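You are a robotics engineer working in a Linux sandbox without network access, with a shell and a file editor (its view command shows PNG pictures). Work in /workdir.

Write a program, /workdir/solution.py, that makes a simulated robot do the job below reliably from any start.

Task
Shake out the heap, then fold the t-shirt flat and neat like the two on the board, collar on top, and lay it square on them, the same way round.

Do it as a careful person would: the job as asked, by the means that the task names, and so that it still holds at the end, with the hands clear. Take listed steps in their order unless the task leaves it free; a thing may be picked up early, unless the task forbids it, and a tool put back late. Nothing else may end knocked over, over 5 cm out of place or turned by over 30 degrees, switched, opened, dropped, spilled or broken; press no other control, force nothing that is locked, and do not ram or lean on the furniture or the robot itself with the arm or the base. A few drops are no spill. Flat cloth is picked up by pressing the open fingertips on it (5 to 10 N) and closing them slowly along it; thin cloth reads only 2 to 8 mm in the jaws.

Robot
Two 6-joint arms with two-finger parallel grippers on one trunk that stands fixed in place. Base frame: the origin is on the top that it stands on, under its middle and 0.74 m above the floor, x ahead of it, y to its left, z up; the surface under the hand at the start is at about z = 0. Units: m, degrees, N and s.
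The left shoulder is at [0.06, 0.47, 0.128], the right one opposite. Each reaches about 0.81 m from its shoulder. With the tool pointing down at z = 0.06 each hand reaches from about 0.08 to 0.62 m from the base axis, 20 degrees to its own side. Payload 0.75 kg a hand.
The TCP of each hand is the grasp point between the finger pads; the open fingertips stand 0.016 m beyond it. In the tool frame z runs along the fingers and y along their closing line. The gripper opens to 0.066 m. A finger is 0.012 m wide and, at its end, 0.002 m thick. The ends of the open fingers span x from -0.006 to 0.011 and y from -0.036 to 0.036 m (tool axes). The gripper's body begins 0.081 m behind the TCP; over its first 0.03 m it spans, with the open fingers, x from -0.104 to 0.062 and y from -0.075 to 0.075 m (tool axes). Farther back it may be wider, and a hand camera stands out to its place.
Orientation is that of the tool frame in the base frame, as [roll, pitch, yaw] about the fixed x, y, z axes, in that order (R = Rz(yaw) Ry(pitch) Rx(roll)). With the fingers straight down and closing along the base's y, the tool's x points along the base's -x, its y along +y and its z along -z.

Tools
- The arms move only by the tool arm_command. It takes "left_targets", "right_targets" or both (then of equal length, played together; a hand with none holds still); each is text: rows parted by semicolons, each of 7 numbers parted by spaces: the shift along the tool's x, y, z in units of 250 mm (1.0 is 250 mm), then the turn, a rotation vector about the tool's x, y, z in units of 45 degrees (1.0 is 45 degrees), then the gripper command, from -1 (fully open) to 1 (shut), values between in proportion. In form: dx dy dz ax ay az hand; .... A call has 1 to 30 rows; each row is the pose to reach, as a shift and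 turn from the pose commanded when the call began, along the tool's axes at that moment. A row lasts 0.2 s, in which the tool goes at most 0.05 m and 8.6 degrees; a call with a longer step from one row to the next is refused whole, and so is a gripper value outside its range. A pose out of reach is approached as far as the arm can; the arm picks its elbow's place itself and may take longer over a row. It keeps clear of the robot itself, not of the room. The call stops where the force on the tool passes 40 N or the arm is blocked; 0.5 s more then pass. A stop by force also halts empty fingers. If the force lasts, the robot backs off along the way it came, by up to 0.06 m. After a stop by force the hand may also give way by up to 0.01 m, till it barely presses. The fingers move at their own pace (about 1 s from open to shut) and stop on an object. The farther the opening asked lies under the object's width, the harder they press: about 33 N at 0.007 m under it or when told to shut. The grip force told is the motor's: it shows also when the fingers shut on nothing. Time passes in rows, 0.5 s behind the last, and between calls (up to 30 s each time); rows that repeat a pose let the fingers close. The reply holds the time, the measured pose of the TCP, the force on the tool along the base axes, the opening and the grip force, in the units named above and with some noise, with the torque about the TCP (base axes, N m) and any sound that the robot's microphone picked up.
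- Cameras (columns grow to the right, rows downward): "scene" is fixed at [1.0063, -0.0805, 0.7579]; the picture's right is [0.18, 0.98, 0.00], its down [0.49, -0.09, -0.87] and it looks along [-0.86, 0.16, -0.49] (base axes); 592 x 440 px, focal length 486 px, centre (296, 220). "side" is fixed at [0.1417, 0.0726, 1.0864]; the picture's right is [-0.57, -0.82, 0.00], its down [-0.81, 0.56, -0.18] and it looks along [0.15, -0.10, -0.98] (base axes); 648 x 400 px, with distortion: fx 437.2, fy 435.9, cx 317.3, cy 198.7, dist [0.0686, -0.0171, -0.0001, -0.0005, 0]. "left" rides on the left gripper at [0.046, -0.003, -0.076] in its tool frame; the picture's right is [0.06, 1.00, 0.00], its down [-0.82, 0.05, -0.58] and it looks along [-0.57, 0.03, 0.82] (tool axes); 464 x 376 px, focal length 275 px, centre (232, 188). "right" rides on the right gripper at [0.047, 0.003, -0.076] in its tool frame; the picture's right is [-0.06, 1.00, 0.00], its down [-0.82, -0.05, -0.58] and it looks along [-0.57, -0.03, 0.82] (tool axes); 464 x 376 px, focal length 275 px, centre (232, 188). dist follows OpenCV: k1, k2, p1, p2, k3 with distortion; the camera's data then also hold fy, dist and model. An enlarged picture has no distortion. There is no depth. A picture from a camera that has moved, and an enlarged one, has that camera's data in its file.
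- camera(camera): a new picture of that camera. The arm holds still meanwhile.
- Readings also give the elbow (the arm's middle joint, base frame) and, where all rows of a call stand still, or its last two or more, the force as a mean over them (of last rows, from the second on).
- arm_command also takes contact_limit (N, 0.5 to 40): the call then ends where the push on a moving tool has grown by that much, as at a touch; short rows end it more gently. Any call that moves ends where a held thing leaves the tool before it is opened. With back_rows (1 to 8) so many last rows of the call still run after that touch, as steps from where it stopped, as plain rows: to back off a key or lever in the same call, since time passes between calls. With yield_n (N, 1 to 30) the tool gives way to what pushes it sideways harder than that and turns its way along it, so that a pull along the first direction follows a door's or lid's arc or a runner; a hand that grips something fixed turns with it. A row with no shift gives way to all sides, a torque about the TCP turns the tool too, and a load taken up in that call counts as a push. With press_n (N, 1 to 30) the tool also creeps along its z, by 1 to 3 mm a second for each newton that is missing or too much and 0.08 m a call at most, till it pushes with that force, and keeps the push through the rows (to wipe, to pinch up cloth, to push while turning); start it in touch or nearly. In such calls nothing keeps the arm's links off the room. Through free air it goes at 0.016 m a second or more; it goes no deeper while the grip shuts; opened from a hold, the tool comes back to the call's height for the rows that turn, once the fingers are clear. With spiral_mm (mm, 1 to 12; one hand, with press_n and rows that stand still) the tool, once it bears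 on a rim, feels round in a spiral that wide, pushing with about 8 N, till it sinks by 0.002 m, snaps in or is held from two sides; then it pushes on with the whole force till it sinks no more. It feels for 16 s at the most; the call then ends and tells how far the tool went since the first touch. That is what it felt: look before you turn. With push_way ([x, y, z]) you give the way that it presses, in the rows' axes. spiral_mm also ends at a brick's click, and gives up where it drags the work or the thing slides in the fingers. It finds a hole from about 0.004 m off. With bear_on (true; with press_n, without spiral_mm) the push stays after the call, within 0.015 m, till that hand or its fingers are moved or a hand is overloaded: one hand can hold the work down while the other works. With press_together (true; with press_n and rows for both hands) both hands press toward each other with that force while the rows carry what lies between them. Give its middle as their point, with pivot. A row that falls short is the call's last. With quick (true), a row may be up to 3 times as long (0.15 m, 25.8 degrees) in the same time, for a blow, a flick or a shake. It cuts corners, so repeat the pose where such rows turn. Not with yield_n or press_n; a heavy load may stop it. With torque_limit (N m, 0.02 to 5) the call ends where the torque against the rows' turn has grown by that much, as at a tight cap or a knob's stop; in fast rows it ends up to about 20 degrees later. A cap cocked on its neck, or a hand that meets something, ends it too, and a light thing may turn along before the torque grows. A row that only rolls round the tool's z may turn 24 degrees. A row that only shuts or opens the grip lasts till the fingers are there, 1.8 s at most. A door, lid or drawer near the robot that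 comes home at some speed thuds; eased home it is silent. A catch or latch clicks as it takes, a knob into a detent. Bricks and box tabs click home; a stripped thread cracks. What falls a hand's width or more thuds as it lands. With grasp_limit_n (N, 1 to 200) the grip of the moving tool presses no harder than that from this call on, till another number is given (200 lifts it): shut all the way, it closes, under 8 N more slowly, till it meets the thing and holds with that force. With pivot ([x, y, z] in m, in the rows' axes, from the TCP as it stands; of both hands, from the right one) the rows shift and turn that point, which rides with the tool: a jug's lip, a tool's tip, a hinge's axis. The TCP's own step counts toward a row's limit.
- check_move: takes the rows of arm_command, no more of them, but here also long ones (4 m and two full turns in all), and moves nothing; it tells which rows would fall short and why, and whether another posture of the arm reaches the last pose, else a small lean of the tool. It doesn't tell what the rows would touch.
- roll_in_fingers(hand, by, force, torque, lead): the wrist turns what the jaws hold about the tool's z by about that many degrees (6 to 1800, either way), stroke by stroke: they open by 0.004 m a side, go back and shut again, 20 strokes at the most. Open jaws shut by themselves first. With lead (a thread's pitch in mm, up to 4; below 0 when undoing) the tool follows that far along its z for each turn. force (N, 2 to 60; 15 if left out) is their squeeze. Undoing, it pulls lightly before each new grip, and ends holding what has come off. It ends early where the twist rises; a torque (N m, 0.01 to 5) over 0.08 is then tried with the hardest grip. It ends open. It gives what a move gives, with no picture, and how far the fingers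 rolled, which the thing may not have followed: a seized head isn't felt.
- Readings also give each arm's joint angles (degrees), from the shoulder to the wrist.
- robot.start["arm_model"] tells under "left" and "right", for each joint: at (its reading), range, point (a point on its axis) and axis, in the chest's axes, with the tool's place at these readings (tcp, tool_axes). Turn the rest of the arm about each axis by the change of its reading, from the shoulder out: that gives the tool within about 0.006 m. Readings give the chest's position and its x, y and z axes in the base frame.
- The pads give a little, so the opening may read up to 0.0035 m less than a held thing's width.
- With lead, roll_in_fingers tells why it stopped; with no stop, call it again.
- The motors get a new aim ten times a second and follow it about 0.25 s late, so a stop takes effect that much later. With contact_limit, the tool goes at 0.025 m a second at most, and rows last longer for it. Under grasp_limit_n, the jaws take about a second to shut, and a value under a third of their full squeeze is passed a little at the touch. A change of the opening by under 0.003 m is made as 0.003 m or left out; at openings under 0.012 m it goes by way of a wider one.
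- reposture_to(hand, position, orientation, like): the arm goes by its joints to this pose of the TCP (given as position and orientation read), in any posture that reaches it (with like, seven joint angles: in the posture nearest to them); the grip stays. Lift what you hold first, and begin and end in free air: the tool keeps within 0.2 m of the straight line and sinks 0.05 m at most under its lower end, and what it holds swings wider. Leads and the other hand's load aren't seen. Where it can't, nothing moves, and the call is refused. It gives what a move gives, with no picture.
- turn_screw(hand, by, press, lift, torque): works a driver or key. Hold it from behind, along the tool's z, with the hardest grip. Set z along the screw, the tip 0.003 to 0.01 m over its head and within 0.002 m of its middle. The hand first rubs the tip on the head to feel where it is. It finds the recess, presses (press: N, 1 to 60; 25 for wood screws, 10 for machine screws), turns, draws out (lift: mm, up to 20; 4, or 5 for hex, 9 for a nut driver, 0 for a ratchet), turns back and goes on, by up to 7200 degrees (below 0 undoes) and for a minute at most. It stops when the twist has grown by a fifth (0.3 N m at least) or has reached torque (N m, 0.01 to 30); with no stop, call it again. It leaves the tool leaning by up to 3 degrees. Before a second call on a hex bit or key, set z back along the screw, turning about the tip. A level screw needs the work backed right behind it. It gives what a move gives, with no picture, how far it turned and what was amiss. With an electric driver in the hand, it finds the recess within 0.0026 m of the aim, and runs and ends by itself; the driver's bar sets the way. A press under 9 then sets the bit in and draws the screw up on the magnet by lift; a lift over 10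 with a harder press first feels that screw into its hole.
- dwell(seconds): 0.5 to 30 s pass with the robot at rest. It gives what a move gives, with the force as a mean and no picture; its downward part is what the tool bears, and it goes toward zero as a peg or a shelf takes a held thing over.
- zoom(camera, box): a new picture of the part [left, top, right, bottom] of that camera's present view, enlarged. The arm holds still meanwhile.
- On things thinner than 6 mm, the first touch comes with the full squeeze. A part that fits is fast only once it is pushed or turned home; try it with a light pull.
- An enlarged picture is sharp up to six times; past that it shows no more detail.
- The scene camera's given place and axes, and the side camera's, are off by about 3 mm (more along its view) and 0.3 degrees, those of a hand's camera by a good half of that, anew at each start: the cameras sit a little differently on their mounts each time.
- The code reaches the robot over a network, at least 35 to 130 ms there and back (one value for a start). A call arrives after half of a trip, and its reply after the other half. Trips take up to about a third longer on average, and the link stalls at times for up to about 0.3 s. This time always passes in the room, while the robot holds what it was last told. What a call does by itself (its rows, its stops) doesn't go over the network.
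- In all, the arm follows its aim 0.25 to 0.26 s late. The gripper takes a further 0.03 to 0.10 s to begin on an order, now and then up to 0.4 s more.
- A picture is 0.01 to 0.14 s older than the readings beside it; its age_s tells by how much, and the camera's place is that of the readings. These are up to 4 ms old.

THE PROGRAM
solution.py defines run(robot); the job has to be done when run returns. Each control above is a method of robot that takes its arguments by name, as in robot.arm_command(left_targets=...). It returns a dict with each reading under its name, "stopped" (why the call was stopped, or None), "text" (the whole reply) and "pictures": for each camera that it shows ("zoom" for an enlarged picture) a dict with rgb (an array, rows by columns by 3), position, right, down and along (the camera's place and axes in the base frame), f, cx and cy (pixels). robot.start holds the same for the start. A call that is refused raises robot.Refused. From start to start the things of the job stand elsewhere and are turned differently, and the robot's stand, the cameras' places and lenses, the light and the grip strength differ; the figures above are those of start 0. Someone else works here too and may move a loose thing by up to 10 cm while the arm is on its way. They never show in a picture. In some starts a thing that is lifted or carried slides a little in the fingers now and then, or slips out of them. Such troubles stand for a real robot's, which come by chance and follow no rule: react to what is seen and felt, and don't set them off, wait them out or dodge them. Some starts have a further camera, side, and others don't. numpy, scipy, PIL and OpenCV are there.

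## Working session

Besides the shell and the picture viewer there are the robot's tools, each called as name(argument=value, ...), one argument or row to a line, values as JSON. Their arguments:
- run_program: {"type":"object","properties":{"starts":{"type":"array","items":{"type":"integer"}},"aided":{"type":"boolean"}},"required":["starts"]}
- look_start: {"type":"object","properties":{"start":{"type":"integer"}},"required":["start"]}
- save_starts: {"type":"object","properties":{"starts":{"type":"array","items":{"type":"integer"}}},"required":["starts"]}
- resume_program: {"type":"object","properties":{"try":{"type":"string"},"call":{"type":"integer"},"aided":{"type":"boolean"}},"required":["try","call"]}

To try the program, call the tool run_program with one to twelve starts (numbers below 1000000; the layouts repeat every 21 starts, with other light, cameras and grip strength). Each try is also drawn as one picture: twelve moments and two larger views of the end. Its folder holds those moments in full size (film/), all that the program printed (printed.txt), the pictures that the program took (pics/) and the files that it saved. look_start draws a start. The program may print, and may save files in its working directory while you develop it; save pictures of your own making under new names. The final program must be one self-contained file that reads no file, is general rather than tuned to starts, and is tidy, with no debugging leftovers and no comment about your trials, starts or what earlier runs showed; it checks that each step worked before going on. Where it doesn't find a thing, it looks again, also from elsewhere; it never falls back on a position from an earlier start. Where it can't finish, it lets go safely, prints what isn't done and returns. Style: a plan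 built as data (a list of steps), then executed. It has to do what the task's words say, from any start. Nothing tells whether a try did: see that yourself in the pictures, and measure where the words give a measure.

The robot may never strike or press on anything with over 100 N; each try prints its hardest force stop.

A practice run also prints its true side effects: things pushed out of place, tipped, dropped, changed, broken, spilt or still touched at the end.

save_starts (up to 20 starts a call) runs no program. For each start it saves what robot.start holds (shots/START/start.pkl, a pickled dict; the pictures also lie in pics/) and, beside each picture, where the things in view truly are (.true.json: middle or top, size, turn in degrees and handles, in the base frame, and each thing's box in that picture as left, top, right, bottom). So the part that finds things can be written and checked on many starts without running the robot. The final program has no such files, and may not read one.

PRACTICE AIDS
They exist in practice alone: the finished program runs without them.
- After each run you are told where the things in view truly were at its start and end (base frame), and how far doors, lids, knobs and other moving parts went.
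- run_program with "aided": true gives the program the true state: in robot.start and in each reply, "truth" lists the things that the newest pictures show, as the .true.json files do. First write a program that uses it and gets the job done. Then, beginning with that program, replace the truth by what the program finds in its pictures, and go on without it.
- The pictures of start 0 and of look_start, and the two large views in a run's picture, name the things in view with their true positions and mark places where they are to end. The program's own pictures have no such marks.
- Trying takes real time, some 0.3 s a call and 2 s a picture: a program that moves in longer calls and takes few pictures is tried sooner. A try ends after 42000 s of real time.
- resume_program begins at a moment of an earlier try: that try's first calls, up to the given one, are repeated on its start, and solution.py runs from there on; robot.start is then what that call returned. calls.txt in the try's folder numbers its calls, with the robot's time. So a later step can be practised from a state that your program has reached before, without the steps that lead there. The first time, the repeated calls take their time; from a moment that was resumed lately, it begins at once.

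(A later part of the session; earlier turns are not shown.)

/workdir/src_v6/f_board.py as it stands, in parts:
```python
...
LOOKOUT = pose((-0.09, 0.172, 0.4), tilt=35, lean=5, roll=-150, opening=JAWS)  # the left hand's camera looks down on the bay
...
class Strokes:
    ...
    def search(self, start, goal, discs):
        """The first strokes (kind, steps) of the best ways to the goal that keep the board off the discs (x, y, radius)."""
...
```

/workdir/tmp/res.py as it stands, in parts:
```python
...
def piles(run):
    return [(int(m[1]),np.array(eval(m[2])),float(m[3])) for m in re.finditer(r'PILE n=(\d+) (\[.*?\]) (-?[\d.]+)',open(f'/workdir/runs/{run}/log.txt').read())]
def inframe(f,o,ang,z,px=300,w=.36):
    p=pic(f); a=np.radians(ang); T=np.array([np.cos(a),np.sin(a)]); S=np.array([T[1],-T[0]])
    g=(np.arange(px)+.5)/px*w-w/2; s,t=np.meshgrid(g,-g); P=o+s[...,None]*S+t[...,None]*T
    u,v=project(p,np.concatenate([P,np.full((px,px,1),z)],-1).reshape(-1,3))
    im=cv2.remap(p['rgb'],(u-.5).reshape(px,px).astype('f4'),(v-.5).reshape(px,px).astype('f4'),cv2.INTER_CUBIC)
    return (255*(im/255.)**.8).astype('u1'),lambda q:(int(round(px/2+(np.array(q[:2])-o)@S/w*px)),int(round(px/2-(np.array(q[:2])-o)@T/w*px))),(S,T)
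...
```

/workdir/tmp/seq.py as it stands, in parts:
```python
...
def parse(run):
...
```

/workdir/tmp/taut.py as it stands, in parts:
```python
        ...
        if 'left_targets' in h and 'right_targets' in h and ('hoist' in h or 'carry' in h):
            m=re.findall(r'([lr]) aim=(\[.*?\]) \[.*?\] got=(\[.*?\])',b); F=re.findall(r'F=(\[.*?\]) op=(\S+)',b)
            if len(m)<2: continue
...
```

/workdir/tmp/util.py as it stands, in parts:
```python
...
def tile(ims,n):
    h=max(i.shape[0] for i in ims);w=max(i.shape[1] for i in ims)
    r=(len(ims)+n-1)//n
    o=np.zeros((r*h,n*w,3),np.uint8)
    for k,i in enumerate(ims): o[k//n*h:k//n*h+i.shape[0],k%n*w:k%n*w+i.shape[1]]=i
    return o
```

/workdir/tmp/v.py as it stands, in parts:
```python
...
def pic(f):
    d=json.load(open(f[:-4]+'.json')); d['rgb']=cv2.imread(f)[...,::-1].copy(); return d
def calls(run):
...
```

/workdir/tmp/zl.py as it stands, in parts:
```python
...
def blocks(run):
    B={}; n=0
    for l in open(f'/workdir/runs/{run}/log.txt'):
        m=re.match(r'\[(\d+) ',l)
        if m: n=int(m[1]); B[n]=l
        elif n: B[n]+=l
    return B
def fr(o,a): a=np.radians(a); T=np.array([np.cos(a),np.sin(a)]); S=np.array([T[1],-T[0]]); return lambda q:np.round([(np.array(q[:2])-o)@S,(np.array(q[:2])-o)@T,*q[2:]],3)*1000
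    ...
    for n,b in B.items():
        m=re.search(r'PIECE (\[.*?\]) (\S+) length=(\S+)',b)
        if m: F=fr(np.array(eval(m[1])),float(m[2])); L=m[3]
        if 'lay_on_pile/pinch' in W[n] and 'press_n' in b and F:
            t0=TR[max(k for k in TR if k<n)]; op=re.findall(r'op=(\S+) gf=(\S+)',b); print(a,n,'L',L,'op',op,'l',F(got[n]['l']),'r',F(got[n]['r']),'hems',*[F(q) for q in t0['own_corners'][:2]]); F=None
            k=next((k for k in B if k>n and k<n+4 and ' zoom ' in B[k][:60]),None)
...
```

run_program(
  starts=[65,67,69,70,71,72,74,75,77,78,80,81],
  aided=true,
)

```text
start 65: the program ran to its end; ended at 633 s after 366 calls; force stops 0; side effects: none; picture: runs/019_start65/film.png
truly, at the start (base frame, m): junior t-shirt middle [0.027, -0.199, 0.035], its own corners (two of the hem, then the upper outer ends) [[-0.033, -0.253, 0.002], [0.008, -0.186, 0.001], [0.109, -0.256, 0.001], [-0.067, -0.19, 0.003]], the middle of its top edge [0.13, -0.172, 0.002], 17% lying open; shirt tub middle [0.463, -0.283, 0.045], turned 43.0 degrees
truly, at the end (base frame, m): junior t-shirt middle [-0.255, 0.128, 0.065], its own corners (two of the hem, then the upper outer ends) [[-0.171, 0.127, 0.052], [-0.206, 0.168, 0.064], [-0.288, 0.137, 0.073], [-0.227, 0.148, 0.054]], the middle of its top edge [-0.158, 0.213, 0.056], 25% lying open; shirt tub middle [0.463, -0.283, 0.045], turned 43.0 degrees
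variant {}
t=343 n=179 Could not spread the shirt: the shirt does not come to lie flat.
Done.
t=633 calls=366 wall=206 min

start 67: the program ran to its end; ended at 367 s after 238 calls; force stops 0; side effects: none; picture: runs/019_start67/film.png
truly, at the start (base frame, m): junior t-shirt middle [-0.041, -0.155, 0.035], its own corners (two of the hem, then the upper outer ends) [[0.019, -0.101, 0.002], [-0.022, -0.167, 0.001], [-0.123, -0.097, 0.001], [0.053, -0.164, 0.003]], the middle of its top edge [-0.144, -0.182, 0.002], 17% lying open; shirt tub middle [0.355, -0.306, 0.045], turned 42.0 degrees
truly, at the end (base frame, m): junior t-shirt middle [-0.365, 0.134, 0.063], its own corners (two of the hem, then the upper outer ends) [[-0.315, 0.026, 0.019], [-0.46, 0.103, 0.013], [-0.377, 0.173, 0.064], [-0.285, 0.144, 0.051]], the middle of its top edge [-0.226, 0.208, 0.052], 29% lying open; shirt tub middle [0.355, -0.306, 0.045], turned 42.0 degrees
variant {}
Done.
t=367 calls=238 wall=125 min

start 69: the program ran to its end; ended at 268 s after 174 calls; force stops 0; side effects: none; picture: runs/019_start69/film.png
truly, at the start (base frame, m): junior t-shirt middle [-0.006, -0.19, 0.035], its own corners (two of the hem, then the upper outer ends) [[0.054, -0.136, 0.002], [0.013, -0.203, 0.001], [-0.087, -0.133, 0.001], [0.088, -0.199, 0.003]], the middle of its top edge [-0.108, -0.217, 0.002], 17% lying open; shirt tub middle [0.391, -0.333, 0.045], turned 49.0 degrees
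truly, at the end (base frame, m): junior t-shirt middle [-0.235, 0.183, 0.062], its own corners (two of the hem, then the upper outer ends) [[-0.166, 0.244, 0.052], [-0.216, 0.217, 0.069], [-0.238, 0.22, 0.059], [-0.194, 0.164, 0.051]], the middle of its top edge [-0.109, 0.249, 0.052], 27% lying open; shirt tub middle [0.391, -0.333, 0.045], turned 49.0 degrees
variant {}
soft: the shirt is not doubled square
soft: the shirt is not doubled square
Done.
t=267 calls=174 wall=96 min

start 70: the program ran to its end; ended at 598 s after 366 calls; force stops 0; side effects: none; picture: runs/019_start70/film.png
truly, at the start (base frame, m): junior t-shirt middle [-0.041, -0.155, 0.035], its own corners (two of the hem, then the upper outer ends) [[0.019, -0.101, 0.002], [-0.022, -0.167, 0.001], [-0.123, -0.097, 0.001], [0.053, -0.164, 0.003]], the middle of its top edge [-0.144, -0.182, 0.002], 17% lying open; shirt tub middle [0.371, -0.277, 0.045], turned 50.0 degrees
truly, at the end (base frame, m): junior t-shirt middle [-0.319, 0.2, 0.064], its own corners (two of the hem, then the upper outer ends) [[-0.224, 0.209, 0.052], [-0.253, 0.237, 0.058], [-0.312, 0.248, 0.06], [-0.337, 0.163, 0.051]], the middle of its top edge [-0.215, 0.295, 0.06], 26% lying open; shirt tub middle [0.371, -0.277, 0.045], turned 50.0 degrees
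variant {}
t=228 n=141 Could not check the shirt on the pile: cloth juts out of the pile.
Done.
t=598 calls=366 wall=182 min

start 71: the program ran to its end; ended at 772 s after 451 calls; force stops 0; side effects: shirt loose is still touched; picture: runs/019_start71/film.png
truly, at the start (base frame, m): junior t-shirt middle [0.027, -0.199, 0.035], its own corners (two of the hem, then the upper outer ends) [[-0.033, -0.253, 0.002], [0.008, -0.186, 0.001], [0.109, -0.256, 0.001], [-0.067, -0.19, 0.003]], the middle of its top edge [0.13, -0.172, 0.002], 17% lying open; shirt tub middle [0.458, -0.271, 0.045], turned 57.0 degrees
truly, at the end (base frame, m): junior t-shirt middle [-0.326, 0.063, 0.064], its own corners (two of the hem, then the upper outer ends) [[-0.22, 0.058, 0.052], [-0.251, 0.143, 0.054], [-0.335, 0.102, 0.077], [-0.341, 0.065, 0.051]], the middle of its top edge [-0.239, 0.14, 0.068], 23% lying open; folded junior t-shirt middle [-0.295, 0.097, 0.04], turned -56.0 degrees; folded junior t-shirt middle [-0.295, 0.1, 0.019], turned -57.0 degrees; shirt board middle [-0.288, 0.1, 0.005], turned -56.0 degrees; shirt tub middle [0.458, -0.271, 0.045], turned 57.0 degrees
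variant {}
t=236 n=145 Could not check the shirt on the pile: cloth juts out of the pile.
soft: the shirt is not doubled square
TIME UP
t=772 calls=451 wall=230 min

start 72: the program ran to its end; ended at 749 s after 414 calls; force stops 0; side effects: shirt board was pushed out of place; picture: runs/019_start72/film.png
truly, at the start (base frame, m): junior t-shirt middle [-0.041, -0.155, 0.035], its own corners (two of the hem, then the upper outer ends) [[0.019, -0.101, 0.002], [-0.022, -0.167, 0.001], [-0.123, -0.097, 0.001], [0.053, -0.164, 0.003]], the middle of its top edge [-0.144, -0.182, 0.002], 17% lying open; shirt tub middle [0.372, -0.26, 0.045], turned 42.0 degrees
truly, at the end (base frame, m): junior t-shirt middle [-0.028, 0.189, 0.067], its own corners (two of the hem, then the upper outer ends) [[0.057, 0.148, 0.052], [0.043, 0.189, 0.057], [-0.047, 0.136, 0.078], [-0.013, 0.158, 0.059]], the middle of its top edge [0.089, 0.169, 0.057], 24% lying open; folded junior t-shirt middle [0.007, 0.19, 0.04], turned -94.0 degrees; folded junior t-shirt middle [0.01, 0.193, 0.019], turned -95.0 degrees; shirt board middle [0.014, 0.191, 0.005], turned -94.0 degrees; shirt tub middle [0.372, -0.26, 0.045], turned 42.0 degrees
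variant {}
t=129 n=63 Could not spread the shirt: the shirt is twisted.
t=399 n=212 Could not check the shirt on the pile: cloth juts out of the pile.
t=498 n=272 Could not shake out the heap: a pinch caught no cloth.
TIME UP
t=749 calls=414 wall=231 min

start 74: the program ran to its end; ended at 815 s after 523 calls; force stops 0; side effects: shirt board was pushed out of place; shirt loose is still touched; picture: runs/019_start74/film.png
truly, at the start (base frame, m): junior t-shirt middle [-0.041, -0.155, 0.035], its own corners (two of the hem, then the upper outer ends) [[0.019, -0.101, 0.002], [-0.022, -0.167, 0.001], [-0.123, -0.097, 0.001], [0.053, -0.164, 0.003]], the middle of its top edge [-0.144, -0.182, 0.002], 17% lying open; shirt tub middle [0.349, -0.273, 0.045], turned 48.0 degrees
truly, at the end (base frame, m): junior t-shirt middle [-0.023, 0.197, 0.066], its own corners (two of the hem, then the upper outer ends) [[0.059, 0.118, 0.052], [0.067, 0.222, 0.059], [-0.044, 0.232, 0.062], [0.002, 0.148, 0.051]], the middle of its top edge [0.096, 0.188, 0.063], 22% lying open; folded junior t-shirt middle [0.026, 0.185, 0.04], turned -90.0 degrees; folded junior t-shirt middle [0.025, 0.188, 0.019], turned -91.0 degrees; shirt board middle [0.023, 0.186, 0.005], turned -91.0 degrees
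variant {}
t=207 n=128 Could not check the shirt on the pile: cloth juts out of the pile.
t=584 n=361 Could not check the shirt on the pile: cloth juts out of the pile.
TIME UP
t=815 calls=523 wall=230 min

start 75: the program ran to its end; ended at 518 s after 256 calls; force stops 0; side effects: shirt loose is still touched; picture: runs/019_start75/film.png
truly, at the start (base frame, m): junior t-shirt middle [-0.041, -0.155, 0.035], its own corners (two of the hem, then the upper outer ends) [[0.019, -0.101, 0.002], [-0.022, -0.167, 0.001], [-0.123, -0.097, 0.001], [0.053, -0.164, 0.003]], the middle of its top edge [-0.144, -0.182, 0.002], 17% lying open; shirt tub middle [0.362, -0.221, 0.045], turned 54.0 degrees
truly, at the end (base frame, m): junior t-shirt middle [0.178, 0.039, 0.008], its own corners (two of the hem, then the upper outer ends) [[0.293, 0.289, 0.002], [0.419, -0.021, 0.027], [0.184, -0.177, 0.006], [-0.033, 0.222, 0.018]], the middle of its top edge [0.19, 0.055, 0.007], 62% lying open; shirt tub middle [0.362, -0.221, 0.045], turned 54.0 degrees
variant {}
t=136 n=66 Could not spread the shirt: the shirt is twisted.
t=418 n=201 Could not spread the shirt: the shirt does not come to lie flat.
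TIME UP
t=518 calls=256 wall=230 min

start 77: the program ran to its end; ended at 264 s after 172 calls; force stops 0; side effects: none; picture: runs/019_start77/film.png
truly, at the start (base frame, m): junior t-shirt middle [0.027, -0.199, 0.035], its own corners (two of the hem, then the upper outer ends) [[-0.033, -0.253, 0.002], [0.008, -0.186, 0.001], [0.109, -0.256, 0.001], [-0.067, -0.19, 0.003]], the middle of its top edge [0.13, -0.172, 0.002], 17% lying open; shirt tub middle [0.495, -0.285, 0.045], turned 54.0 degrees
truly, at the end (base frame, m): junior t-shirt middle [-0.285, 0.133, 0.056], its own corners (two of the hem, then the upper outer ends) [[-0.194, 0.031, 0.015], [-0.384, 0.1, 0.001], [-0.3, 0.206, 0.057], [-0.235, 0.179, 0.051]], the middle of its top edge [-0.186, 0.244, 0.052], 28% lying open; shirt tub middle [0.495, -0.285, 0.045], turned 54.0 degrees
variant {}
Done.
t=264 calls=172 wall=90 min

start 78: the program ran to its end; ended at 655 s after 406 calls; force stops 0; side effects: none; picture: runs/019_start78/film.png
truly, at the start (base frame, m): junior t-shirt middle [0.027, -0.199, 0.035], its own corners (two of the hem, then the upper outer ends) [[-0.033, -0.253, 0.002], [0.008, -0.186, 0.001], [0.109, -0.256, 0.001], [-0.067, -0.19, 0.003]], the middle of its top edge [0.13, -0.172, 0.002], 17% lying open; shirt tub middle [0.475, -0.32, 0.045], turned 38.0 degrees
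truly, at the end (base frame, m): junior t-shirt middle [-0.246, 0.105, 0.062], its own corners (two of the hem, then the upper outer ends) [[-0.146, 0.143, 0.052], [-0.146, 0.135, 0.053], [-0.251, 0.148, 0.062], [-0.216, 0.093, 0.059]], the middle of its top edge [-0.154, 0.186, 0.053], 26% lying open; shirt tub middle [0.475, -0.32, 0.045], turned 38.0 degrees
variant {}
t=224 n=139 Could not check the shirt on the pile: the pile is not made out.
Done.
t=655 calls=406 wall=180 min

start 80: the program ran to its end; ended at 353 s after 222 calls; force stops 0; side effects: none; picture: runs/019_start80/film.png
truly, at the start (base frame, m): junior t-shirt middle [-0.041, -0.155, 0.035], its own corners (two of the hem, then the upper outer ends) [[0.019, -0.101, 0.002], [-0.022, -0.167, 0.001], [-0.123, -0.097, 0.001], [0.053, -0.164, 0.003]], the middle of its top edge [-0.144, -0.182, 0.002], 17% lying open; shirt tub middle [0.364, -0.245, 0.045], turned 47.0 degrees
truly, at the end (base frame, m): junior t-shirt middle [-0.384, 0.163, 0.061], its own corners (two of the hem, then the upper outer ends) [[-0.332, 0.286, 0.052], [-0.3, 0.249, 0.056], [-0.401, 0.16, 0.067], [-0.334, 0.148, 0.051]], the middle of its top edge [-0.334, 0.239, 0.072], 27% lying open; shirt tub middle [0.364, -0.245, 0.045], turned 47.0 degrees
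variant {}
soft: the shirt is not doubled square
soft: the shirt is not doubled square
Done.
t=352 calls=222 wall=117 min

start 81: the program ran to its end; ended at 571 s after 360 calls; force stops 0; side effects: none; picture: runs/019_start81/film.png
truly, at the start (base frame, m): junior t-shirt middle [-0.041, -0.155, 0.035], its own corners (two of the hem, then the upper outer ends) [[0.019, -0.101, 0.002], [-0.022, -0.167, 0.001], [-0.123, -0.097, 0.001], [0.053, -0.164, 0.003]], the middle of its top edge [-0.144, -0.182, 0.002], 17% lying open; shirt tub middle [0.341, -0.228, 0.045], turned 42.0 degrees
truly, at the end (base frame, m): junior t-shirt middle [-0.265, 0.212, 0.063], its own corners (two of the hem, then the upper outer ends) [[-0.202, 0.231, 0.052], [-0.209, 0.262, 0.053], [-0.275, 0.237, 0.065], [-0.264, 0.178, 0.051]], the middle of its top edge [-0.195, 0.328, 0.052], 26% lying open; shirt tub middle [0.341, -0.228, 0.045], turned 42.0 degrees
variant {}
t=222 n=138 Could not check the shirt on the pile: cloth juts out of the pile.
t=277 n=173 Could not shake out the heap: a pinch caught no cloth.
Done.
t=571 calls=360 wall=175 min
```

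```bash
cd /workdir
for s in 65 67 69 70 71 72 74 75 77 78 80 81; do echo "-- $s"; grep -h "JUDGE\|PIECE\|TROUBLE\|== fold the shirt" runs/019_start$s/log.txt | sed 's/^ *//; s/ [a-z_]*:[0-9]*\/.*//' | uniq | cut -c1-80 | tr '\n' '|' | sed 's/== fold the shirt across/X/g; s/PIECE \[[^]]*\]//g; s/length=//g; s/TROUBLE/T/g'; echo; done; cat tmp/res2.py
```

```text
-- 65
T the shirt does not come to lie flat|X t=426 n=221| -13.5 0.251| -13.4 0.251|JUDGE n=313 shown=1.07 off=[0.0, -0.0] turn=-6.0 jut=0.000|
-- 67
X t=158 n=87| -8.7 0.245| -8.8 0.244|JUDGE n=161 shown=1.04 off=[0.006, 0.012] turn=-11.0 jut=0.015|
-- 69
X t=110 n=67| -19.4 0.245| -19.4 0.246|JUDGE n=134 shown=1.06 off=[0.008, 0.003] turn=6.5 jut=0.000|
-- 70
X t=93 n=55| -22.5 0.236| -22.2 0.235|JUDGE n=137 shown=0.77 off=[-0.006, -0.005] turn=9.0 jut=0.060|T cloth juts out of the pile|X t=435 n=257| -20.9 0.250| -21.2 0.249|JUDGE n=325 shown=1.02 off=[-0.014, -0.012] turn=11.5 jut=0.000|
-- 71
X t=92 n=51| -10.6 0.258| -10.6 0.259|JUDGE n=141 shown=1.04 off=[-0.018, -0.005] turn=-5.0 jut=0.075|T cloth juts out of the pile|X t=594 n=338| -8.7 0.266| -8.8 0.266|JUDGE n=420 shown=1.05 off=[0.0, -0.024] turn=-2.5 jut=0.000|
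-- 72
T the shirt is twisted|X t=246 n=120| -19.2 0.256| -19.4 0.257|JUDGE n=208 shown=1.06 off=[0.005, -0.007] turn=-8.0 jut=0.090|T cloth juts out of the pile|T a pinch caught no cloth|X t=611 n=329| -21.0 0.251| -20.8 0.251|
-- 74
X t=91 n=51| -32.3 0.255| -32.2 0.255|JUDGE n=124 shown=0.93 off=[-0.009, -0.023] turn=6.0 jut=0.060|T cloth juts out of the pile|X t=468 n=284| -34.8 0.260| -34.8 0.259|JUDGE n=357 shown=1.16 off=[-0.005, -0.004] turn=-2.5 jut=0.095|T cloth juts out of the pile|X t=726 n=458| -34.9 0.247| -34.7 0.248|
-- 75
T the shirt is twisted|T the shirt does not come to lie flat|
-- 77
X t=87 n=50| -8.3 0.258| -10.1 0.253|JUDGE n=125 shown=0.99 off=[-0.007, -0.002] turn=-0.5 jut=0.030|
-- 78
X t=84 n=50| -14.6 0.256| -14.5 0.257|T the pile is not made out|X t=445 n=268| -13.5 0.248| -13.7 0.248|JUDGE n=360 shown=1.09 off=[-0.003, -0.005] turn=-0.5 jut=0.000|
-- 80
X t=148 n=86| -20.5 0.266|JUDGE n=160 shown=1.08 off=[0.003, -0.024] turn=-0.5 jut=0.000|
-- 81
X t=100 n=58| -22.1 0.246| -22.2 0.246|JUDGE n=134 shown=0.91 off=[-0.0, -0.009] turn=2.0 jut=0.055|T cloth juts out of the pile|T a pinch caught no cloth|X t=366 n=226| -20.2 0.243| -20.8 0.244|JUDGE n=308 shown=1.02 off=[-0.011, -0.004] turn=7.0 jut=0.000|
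"""res2.py RUN lanes: every portrait (zside/zscene) in the pile's frame"""
from res import *
ims=[]; px=int(os.environ.get('PX',260)); N=int(os.environ.get('N',6)); MAX=int(os.environ.get('MAX',3))
for s in sys.argv[2:]:
    run=f'{sys.argv[1]}_start{s}'; C=calls(run); L=open(f'/workdir/runs/{run}/log.txt').read(); P=piles(run); k=0
    TR={}; n=0
    for l in L.splitlines():
        m=re.match(r'\[(\d+) ',l)
        if m: n=int(m[1])
        if 'TRUTH' in l: TR[n]=json.loads(l.split('TRUTH')[1])
    for c in C:
        if c[1]==os.environ.get('CAM','zside') and 'portrait' in c[2]:
            k+=1
            if k>MAX: break
            _,o,ang=[p for p in P if p[0]<=c[0]][-1]
            m=[m for m in re.finditer(r'PILE n=(\d+) .*?\| f (\[.*?\]) (-?\d+)',L) if int(m[1])==[p for p in P if p[0]<=c[0]][-1][0]]
            if m: o=o-np.array(eval(m[0][2]))/1000; ang-=float(m[0][3])
            im,to,(S,Tt)=inframe(c[4],o,ang,.062,px)
            for mm,col in((0,(0,255,0)),(.025,(255,255,0))): cv2.rectangle(im,to(o-S*(.1075+mm)+Tt*(.122+mm)),to(o+S*(.1075+mm)-Tt*(.122+mm)),col,1)
            T=TR.get(c[0]) or TR[max(t for t in TR if t<=c[0]+1)]
            for q in T['own_corners']: cv2.circle(im,to(q),3,(0,255,255),1)
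            cv2.circle(im,to(T['neck']),3,(255,255,255),-1)
            cv2.putText(im,f"{s}:{c[0]} {c[2].split('/')[0]} {'T' if m else 'fit'} top={T['top_z']}",(2,11),0,.4,(0,0,255),1); ims.append(im)
cv2.imwrite('o.png',tile(ims,N)[...,::-1])
```

```bash
cd /workdir/tmp; cat > lk.py <<'E'
"""lk.py RUN lanes: LOOKOUT pictures rectified into the (true if known) pile frame"""
from res import *
ims=[]; px=int(os.environ.get('PX',300)); N=int(os.environ.get('N',5))
for s in sys.argv[2:]:
    run=f'{sys.argv[1]}_start{s}'; C=calls(run); L=open(f'/workdir/runs/{run}/log.txt').read(); P=piles(run)
    for c in C:
        if c[1]=='left' and 'judge' in c[2]:
            _,o,ang=[p for p in P if p[0]<=c[0]][-1]
            im=pic(c[4])['rgb']; M=cv2.getRotationMatrix2D((236,232),float(os.environ.get('ROT',-50)),px/260); M[:,2]+=np.array([px/2-236,px/2-232])
            im=cv2.warpAffine(im,M,(px,px),flags=cv2.INTER_CUBIC)
            m=re.search(rf'JUDGE n={c[0]} shown=(\S+) .*jut=(\S+)',L)
            cv2.putText(im,f"{s}:{c[0]} "+(f'j{m[2]}' if m else '-'),(2,13),0,.5,(0,0,255),2); ims.append(im)
cv2.imwrite('o.png',tile(ims,N)[...,::-1])
E
ROT=55 PX=280 N=6 python lk.py 019 65 67 69 70 71 72 74 77 78 80 81
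```

```text
(no output)
```

View /workdir/tmp/o.png

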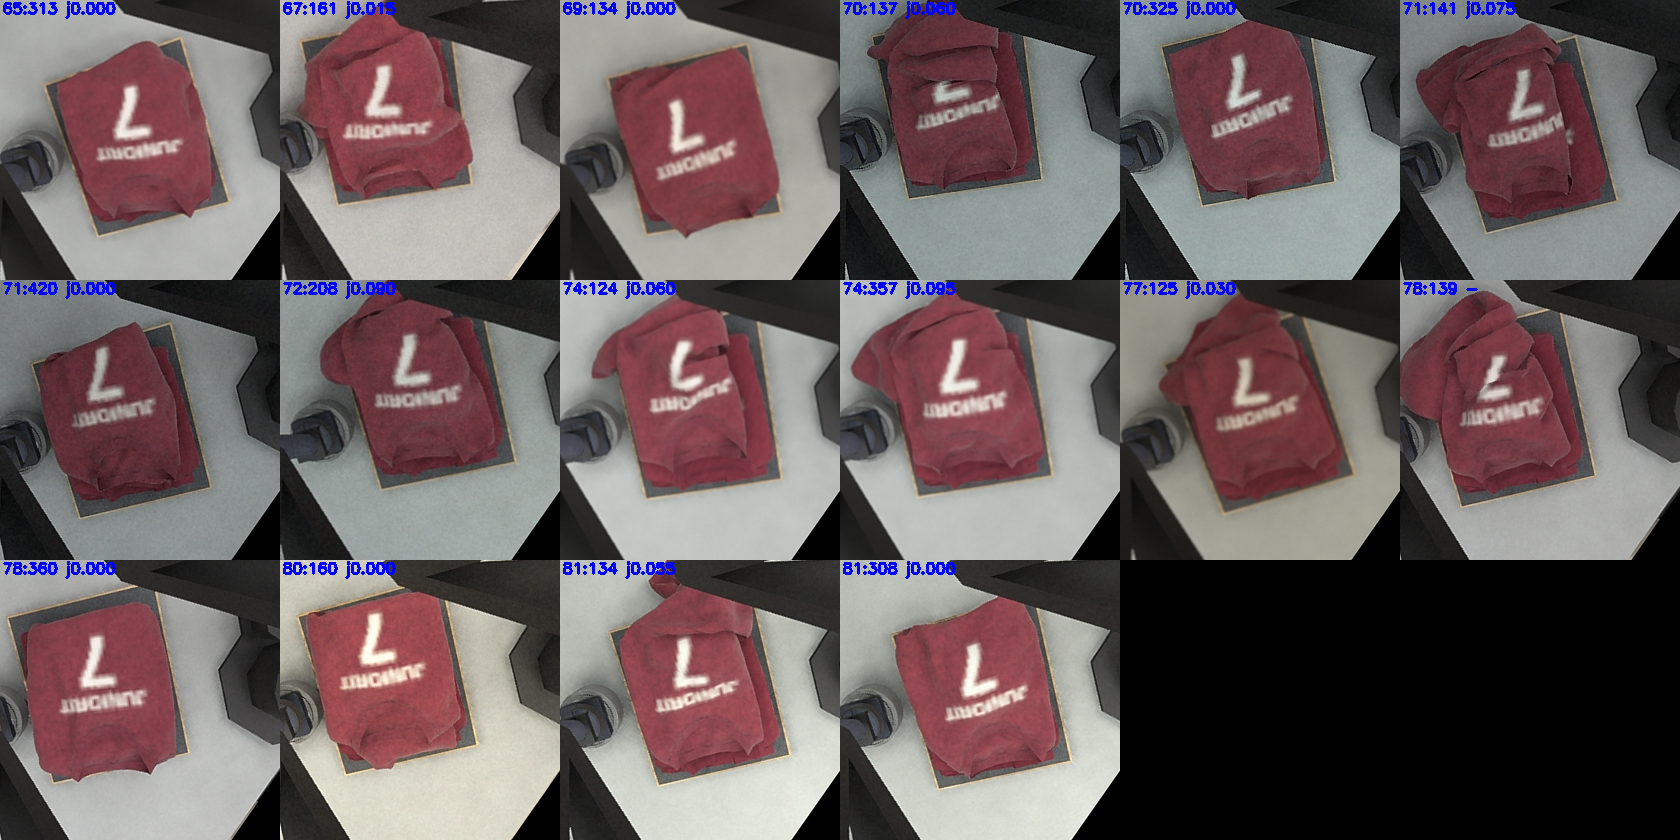

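```bash
cd /workdir/tmp; sed -i "s/'lay_on_pile\/pinch' in W\[n\]/('lay_on_pile\/pinch' in W[n] or 'fold_sides\/pinch' in W[n])/" zl.py; cat > z3.py <<'E'
from zl import *
from scipy.spatial.transform import Rotation as Ro
f=lambda q:','.join(str(int(x)) for x in q)
for a in sys.argv[1:]:
    run=a.replace('/','_start'); TR,got,ev,W,T=parse(run); B=blocks(run); F=None
    for n,b in B.items():
        m=re.search(r'PIECE (\[.*?\]) (\S+) length=(\S+)',b)
        if m: ang=float(m[2]); F=fr(np.array(eval(m[1])),ang); L=m[3]
        if ('fold_sides/pinch' in W[n] or 'lay_on_pile/pinch' in W[n]) and 'press_n' in b and F:
            t0=TR[max(k for k in TR if k<n)]; op=re.findall(r'op=(\S+) gf=(\S+)',b); Fz=[eval(x)[2] for x in re.findall(r'F=(\[.*?\])',b)]
            o=[Ro.from_euler('xyz',eval(x),degrees=True).as_matrix() for x in re.findall(r' o=(\[.*?\]) F',b)]
            tw=[round((np.degrees(np.arctan2(r[1,1],r[0,1]))-ang+180)%180-90) for r in o]; ln=[round(np.degrees(np.arccos(-r[2,2]))) for r in o]
            k=next((k for k in B if k>n and k<n+4 and ' zoom ' in B[k][:60]),None)
            if k:
                l,r=got[k]['l'],got[k]['r']; Gf=fr(l[:2],np.degrees(np.arctan2(*(r-l)[1::-1]))); t=TR[k]; h=[Gf(np.array(q)-(0,0,l[2])) for q in t['own_corners']]
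                print(a,n,'BAD ' if h[1][1]<30 else 'good','L',L,'op',*[f'{float(x)*1000:.1f}/{float(g):.0f}' for x,g in op],'>',*[f'{float(x)*1000:.1f}' for x in re.findall(r'op=(\S+)',B[k-1])],'Fz',Fz,'tw',tw,'ln',ln,'l',f(F(got[n]['l'])),'r',f(F(got[n]['r'])),'hemR',f(F(t0['own_corners'][1])),'>',f(h[1]))
            F=None
E
python z3.py $(for s in 65 67 69 70 71 72 74 77 78 80 81; do echo 019/$s; done) $(for s in 40 41 42 43 45 47 52 55; do echo 018/$s; done) | sort -k3,3 -s
```

```text
018/42 162 BAD  L 0.237 op 4.1/5 6.0/4 > 1.9 2.9 Fz [8.1, 8.8] tw [30, 0] ln [10, 1] l 93,27,4 r 89,169,4 hemR 152,175,2 > -63,-52,-230
018/43 221 BAD  L 0.232 op 6.1/4 2.7/33 > 3.2 2.3 Fz [9.2, 9.0] tw [29, 31] ln [10, 10] l 94,27,7 r 89,174,8 hemR 166,160,2 > 27,-84,-207
018/45 128 BAD  L 0.230 op 5.3/3 3.0/30 > 1.8 2.8 Fz [8.3, 8.4] tw [30, 0] ln [1, 9] l 92,29,7 r 90,171,2 hemR 145,186,2 > -64,-61,-261
018/40 136 good L 0.260 op 2.2/20 6.8/12 > 2.2 5.9 Fz [8.6, 9.1] tw [29, 15] ln [9, 0] l 95,26,7 r 88,154,1 hemR 129,182,2 > -10,127,-71
018/41 145 good L 0.223 op 4.2/6 6.7/6 > 3.8 3.6 Fz [7.9, 9.7] tw [30, 0] ln [10, 1] l 96,28,5 r 87,171,9 hemR 100,128,1 > -13,173,-84
018/47 239 good L 0.258 op 2.8/33 4.3/33 > 2.2 3.4 Fz [9.4, 8.6] tw [29, 30] ln [19, 9] l 96,29,2 r 87,156,2 hemR 182,208,2 > 1,129,-113
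018/52 160 good L 0.236 op 6.0/6 3.4/33 > 1.6 2.6 Fz [8.8, 8.3] tw [29, 30] ln [19, 19] l 97,28,6 r 86,171,7 hemR 148,192,2 > 11,154,-90
018/55 240 good L 0.236 op 1.9/33 7.6/5 > 1.8 4.6 Fz [8.9, 9.6] tw [45, 0] ln [9, 0] l 96,25,4 r 91,168,4 hemR 165,212,3 > 14,179,-67
```

```bash
cd /workdir/tmp; grep -n -A8 "press_n" ../runs/019_start77/log.txt | grep -A12 "t=1[4-9][0-9].*pinch" | cut -c1-170 | head -30; grep "^\[" ../runs/019_start77/log.txt | sed -n 100,125p | cut -c1-110
```

```text
452:[108 t=171.0 w=3450 cpu=0.09] arm_command pinch/pinch/play left_targets=7 right_targets=7 press_n=7
453-     l p=[0.2169, 0.007, 0.0233] o=[-179.5, -0.7, 5.0] F=[0.4, 2.4, 9.1] op=0.0031 gf=7.8 q=[72, 34, 0, 80, -1, 66, -103]
454-     r p=[0.3438, -0.0126, 0.0186] o=[-179.4, -18.4, 169.5] F=[-0.1, -1.3, 9.9] op=0.0031 gf=21.8 q=[52, 52, 0, 50, 16, 88, 61]
455-     TEXT left joints allow a turn about the tool's z of: [70.0, -270.0] | right joints allow a turn about the tool's z of: [110.0, -230.0]
456-     TRUTH {"own_corners": [[0.417, 0.254, -0.03], [0.424, -0.048, 0.004], [0.26, -0.069, 0.001], [0.377, 0.254, 0.027]], "neck": [0.419, 0.057, 0.006], "top_z": 0.03
457-     l aim=[0.207, 0.001, 0.01] [0.0, 0.0, 103.0] got=[0.217, 0.007, 0.007] [-0.0, -1.0, 104.0]
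458-     r aim=[0.342, -0.009, 0.01] [-7.0, -17.0, 67.0] got=[0.339, -0.012, 0.003] [-7.0, -17.0, 68.0]
459-[109 t=175.3 w=3550 cpu=0.08] arm_command fold_sides/carry/play left_targets=18 right_targets=18 quick=True
460-     l p=[-0.0792, 0.1127, 0.4708] o=[133.9, 28.8, 3.9] F=[4.1, 2.7, -4.1] op=0.0028 gf=6.8 q=[112, -17, 0, 74, 0, 70, -52]
--
563:[131 t=208.9 w=4282 cpu=0.01] arm_command bring/stroke/play left_targets=6 press_n=7
564-     l p=[0.0959, 0.2502, 0.076] o=[-179.8, 0.1, 46.3] F=[-0.5, -0.3, 3.8] op=0.0357 gf=0.2 q=[81, -18, 0, 139, 0, 59, -53]
565-     TEXT left joints allow a turn about the tool's z of: [120.0, -220.0]
[100 t=159.3 w=3222 cpu=0.08] camera locate/from_afar/sight camera=scene
[101 t=159.3 w=3224 cpu=0.11] camera look/look/sight camera=side
[102 t=159.3 w=3225 cpu=0.05] camera look/look/sight camera=scene
[103 t=159.3 w=3227 cpu=0.09] zoom fold_sides/<lambda>/closeup camera=side box=[210, 286, 574, 399]
[104 t=162.7 w=3234 cpu=0.79] arm_command pinch/pinch/play left_targets=7 right_targets=7 quick=True
[105 t=164.0 w=3237 cpu=0.00] arm_command pinch/pinch/play left_targets=4 right_targets=4 quick=True
[106 t=164.0 w=3238 cpu=0.00] camera has_moved/look/sight camera=side
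[107 t=164.0 w=3240 cpu=0.05] camera has_moved/look/sight camera=scene
[108 t=171.0 w=3450 cpu=0.09] arm_command pinch/pinch/play left_targets=7 right_targets=7 press_n=7
[109 t=175.3 w=3550 cpu=0.08] arm_command fold_sides/carry/play left_targets=18 right_targets=18 quick=True
[110 t=175.3 w=3553 cpu=0.00] zoom fold_sides/carried/closeup camera=scene box=[0, 0, 236, 439]
[111 t=178.0 w=3622 cpu=0.07] arm_command fold_sides/carry/play left_targets=10 right_targets=10
[112 t=179.0 w=3651 cpu=0.01] arm_command fold_sides/carry/play left_targets=2 right_targets=2
[113 t=179.0 w=3653 cpu=0.00] zoom fold_sides/carried/closeup camera=scene box=[0, 72, 149, 439]
[114 t=181.9 w=3759 cpu=0.07] arm_command fold_sides/carry/play left_targets=11 right_targets=11
[115 t=182.8 w=3802 cpu=0.01] arm_command fold_sides/carry/play left_targets=2 right_targets=2
[116 t=182.8 w=3806 cpu=0.00] zoom fold_sides/carried/closeup camera=scene box=[0, 182, 233, 439]
[117 t=185.8 w=3931 cpu=0.08] arm_command fold_sides/park/play right_targets=9 quick=True
[118 t=189.2 w=4005 cpu=0.03] arm_command pat2/park/play left_targets=10 right_targets=10 quick=True
[119 t=190.0 w=4007 cpu=0.00] arm_command pat2/park/play left_targets=1 right_targets=1 quick=True
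[120 t=190.0 w=4008 cpu=0.00] zoom pat2/portrait/closeup camera=side box=[388, 222, 626, 399]
[121 t=190.0 w=4009 cpu=0.01] zoom pat2/portrait/closeup camera=scene box=[0, 186, 215, 439]
[122 t=196.8 w=4147 cpu=0.12] arm_command pat2/pat/play left_targets=30 quick=True
[123 t=200.1 w=4220 cpu=0.00] arm_command pat2/pat/play left_targets=14 quick=True
[124 t=202.7 w=4228 cpu=0.02] arm_command judge/glimpse_from/play left_targets=10 quick=True
[125 t=202.7 w=4230 cpu=0.00] camera judge/glimpse_from/sight camera=left
```

```bash
cd /workdir/tmp; sed -i "s/if ('fold_sides\/pinch' in W\[n\] or 'lay_on_pile\/pinch' in W\[n\]) and/if 'pinch' in W[n] and/" z3.py; python z3.py $(for s in 65 67 69 70 71 72 74 77 78 80 81; do echo 019/$s; done) | sort -k3,3 -s
```

```text
019/67 145 BAD  L 0.244 op 2.2/21 2.7/22 > 2.2 2.4 Fz [7.6, 9.3] tw [30, 30] ln [10, 0] l 96,26,7 r 89,152,3 hemR 132,227,2 > -54,-51,-280
019/70 120 BAD  L 0.235 op 6.6/5 3.5/10 > 2.3 3.5 Fz [9.3, 8.8] tw [30, 0] ln [9, 9] l 97,25,3 r 88,152,6 hemR 145,244,9 > -22,-38,-268
019/71 125 BAD  L 0.259 op 2.5/10 6.5/4 > 2.3 2.9 Fz [9.8, 8.7] tw [30, 0] ln [9, 9] l 96,27,4 r 88,151,4 hemR 132,248,12 > -99,-48,-263
019/72 192 BAD  L 0.257 op 2.5/10 5.3/4 > 2.3 2.7 Fz [9.6, 10.1] tw [30, 30] ln [18, 9] l 96,24,5 r 88,155,6 hemR 147,237,2 > -34,-46,-263
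019/74 108 BAD  L 0.255 op 2.7/22 7.0/4 > 2.4 3.0 Fz [8.7, 10.5] tw [44, -15] ln [1, 28] l 93,24,4 r 85,150,9 hemR 146,256,2 > 9,-90,-263
019/74 341 BAD  L 0.259 op 6.0/2 3.7/9 > 2.1 3.4 Fz [9.4, 8.7] tw [45, -16] ln [1, 19] l 94,26,5 r 86,150,8 hemR 125,265,2 > -55,-75,-267
019/77 108 BAD  L 0.253 op 3.1/8 3.1/22 > 2.8 3.1 Fz [9.1, 9.9] tw [15, 0] ln [1, 18] l 93,28,7 r 90,151,3 hemR 110,247,3 > -43,-104,-262
019/78 122 BAD  L 0.257 op 5.1/3 3.1/24 > 2.0 3.1 Fz [8.3, 9.1] tw [15, 0] ln [1, 18] l 100,19,7 r 88,151,2 hemR 140,231,2 > -86,-32,-276
019/65 296 good L 0.251 op 5.9/6 4.3/33 > 1.9 3.8 Fz [8.4, 8.4] tw [15, 0] ln [1, 19] l 95,26,1 r 92,148,2 hemR 120,240,5 > 34,184,-87
019/69 118 good L 0.246 op 7.0/4 5.0/19 > 2.2 4.7 Fz [8.9, 8.3] tw [30, 0] ln [18, 1] l 96,28,2 r 88,153,8 hemR 201,127,1 > -3,118,-131
019/70 308 good L 0.249 op 4.3/7 6.6/5 > 3.1 3.5 Fz [8.6, 7.7] tw [29, 30] ln [19, 9] l 94,30,2 r 87,151,6 hemR 114,219,2 > 20,157,-91
019/71 404 good L 0.266 op 5.9/4 5.0/22 > 2.9 4.9 Fz [9.1, 8.3] tw [29, 0] ln [18, 0] l 96,30,4 r 91,154,5 hemR 143,241,8 > 46,160,-96
019/72 397 good L 0.251 op 3.5/4 4.0/33 > 2.0 3.8 Fz [9.0, 9.2] tw [30, 0] ln [10, 10] l 91,27,5 r 88,149,7 hemR 127,216,2 > 16,164,-108
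019/74 515 good L 0.248 op 3.9/22 4.3/22 > 3.5 3.9 Fz [7.8, 9.6] tw [-1, -16] ln [19, 19] l 95,28,5 r 87,150,8 hemR 122,244,2 > 24,161,-134
019/78 343 good L 0.248 op 5.9/4 8.2/6 > 2.0 5.1 Fz [8.7, 8.2] tw [15, 0] ln [1, 18] l 99,21,7 r 92,150,2 hemR 139,233,10 > 13,179,-66
019/80 144 good L 0.266 op 5.0/29 5.0/29 > 4.3 4.7 Fz [7.8, 8.2] tw [30, 0] ln [9, 9] l 95,25,5 r 88,150,3 hemR 113,237,2 > 34,183,-93
019/81 117 good L 0.246 op 3.3/31 3.6/31 > 2.6 2.6 Fz [8.6, 7.8] tw [14, 31] ln [19, 9] l 94,29,6 r 88,149,3 hemR 132,255,4 > 37,120,-136
019/81 291 good L 0.244 op 3.6/13 5.0/4 > 3.3 2.6 Fz [8.8, 8.9] tw [15, 30] ln [19, 9] l 94,29,7 r 89,151,3 hemR 173,209,11 > -11,128,-97
```

```bash
cd /workdir/tmp; cat > fin.py <<'E'
"""fin.py RUN lanes: last hand-camera portrait + last zside portrait, in the true pile frame"""
from res import *
ims=[]; px=int(os.environ.get('PX',270)); N=int(os.environ.get('N',6))
for s in sys.argv[2:]:
    run=f'{sys.argv[1]}_start{s}'; C=calls(run); L=open(f'/workdir/runs/{run}/log.txt').read(); P=piles(run); n=0; NOW={}; TR={}
    for l in L.splitlines():
        m=re.match(r'\[(\d+) ',l)
        if m: n=int(m[1])
        if l.startswith('  NOW'): NOW.setdefault(n,[]).append(eval(l[6:]))
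        if 'TRUTH' in l: TR[n]=json.loads(l.split('TRUTH')[1])
    j=[int(x) for x in re.findall(r'JUDGE n=(\d+)',L)][-1]
    for k in [k for k in NOW if k>j]:
        T=NOW[k]; f=sorted([t for t in T if 'folded' in t['name']],key=lambda t:-t['centre'][2]); sh=[t for t in T if 'own_corners' in t]
        if not f or not sh: continue
        o=np.array(f[0]['centre'][:2]); ang=f[0]['yaw']+90; sh=sh[0]
        c=[c for c in C if c[1]=='zside' and j<c[0]<=k] or [c for c in C if c[1]=='zscene' and j<c[0]<=k]; c=c[-1]
        im,to,(S,Tt)=inframe(c[4],o,ang,.062,px)
        for mm,col in((0,(0,255,0)),(.025,(255,255,0))): cv2.rectangle(im,to(o-S*(.1075+mm)+Tt*(.122+mm)),to(o+S*(.1075+mm)-Tt*(.122+mm)),col,1)
        loc=lambda q:(round((np.array(q[:2])-o)@S*1000),round((np.array(q[:2])-o)@Tt*1000))
        for q in sh['corners']: cv2.circle(im,to(q),3,(0,255,255),1)
        cv2.circle(im,to(sh['neck']),3,(255,255,255),-1)
        print(s,k,'corners',*[loc(q) for q in sh['corners']],'neck',loc(sh['neck']),'top',sh['top_z'],{a:b for a,b in sh.items() if a in('size','yaw')},'pile',ang)
        cv2.putText(im,f"{s}:{c[0]} {c[1]}",(2,11),0,.4,(0,0,255),1); ims.append(im)
print(sh.keys())
cv2.imwrite('o.png',tile(ims,N)[...,::-1])
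E
python fin.py 019 65 69 70 71 78 80 81
```

```text
65 317 corners (67, 96) (-88, 92) (-70, -146) (83, -133) neck (7, 96) top 0.097 {} pile 0.0
65 358 corners (96, -136) (62, 96) (-86, 81) (-51, -154) neck (3, 91) top 0.095 {} pile 44.0
65 363 corners (96, -136) (62, 96) (-86, 81) (-51, -154) neck (3, 91) top 0.095 {} pile 44.0
69 138 corners (41, 134) (-110, 81) (-89, -138) (94, -130) neck (-15, 121) top 0.09 {} pile -2.0
69 166 corners (4, 122) (-118, 59) (-77, -152) (96, -131) neck (-38, 101) top 0.089 {} pile 17.0
69 171 corners (4, 122) (-118, 59) (-77, -152) (96, -131) neck (-38, 101) top 0.089 {} pile 17.0
70 329 corners (72, 96) (-85, 95) (-69, -137) (91, -124) neck (-26, 109) top 0.091 {} pile -5.0
70 358 corners (66, 99) (-78, 108) (-70, -138) (93, -122) neck (-33, 113) top 0.091 {} pile 26.0
70 363 corners (66, 99) (-78, 108) (-70, -138) (93, -122) neck (-33, 113) top 0.091 {} pile 26.0
71 424 corners (108, 43) (-43, 106) (-53, -150) (96, -124) neck (-2, 73) top 0.099 {} pile -3.0
78 364 corners (106, 86) (-91, 117) (-96, -108) (71, -115) neck (1, 118) top 0.084 {} pile -2.0
78 398 corners (105, 86) (-93, 116) (-99, -109) (61, -119) neck (1, 119) top 0.082 {} pile 44.0
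78 403 corners (105, 86) (-93, 116) (-99, -109) (61, -119) neck (1, 119) top 0.082 {} pile 44.0
80 164 corners (54, 119) (-75, 111) (-94, -119) (90, -133) neck (16, 68) top 0.086 {} pile -3.0
80 214 corners (101, -131) (29, 130) (-97, 93) (-71, -149) neck (-6, 56) top 0.084 {} pile 52.0
80 219 corners (101, -131) (29, 130) (-97, 93) (-71, -149) neck (-6, 56) top 0.084 {} pile 52.0
81 312 corners (49, 108) (-87, 77) (-80, -154) (97, -139) neck (-10, 95) top 0.093 {} pile -2.0
81 352 corners (134, -65) (6, 141) (-94, 83) (-56, -153) neck (-40, 103) top 0.092 {} pile 37.0
81 357 corners (134, -65) (6, 141) (-94, 83) (-56, -153) neck (-40, 103) top 0.092 {} pile 37.0
dict_keys(['name', 'centre', 'corners', 'top_z', 'own_corners', 'lies_open', 'neck'])
```

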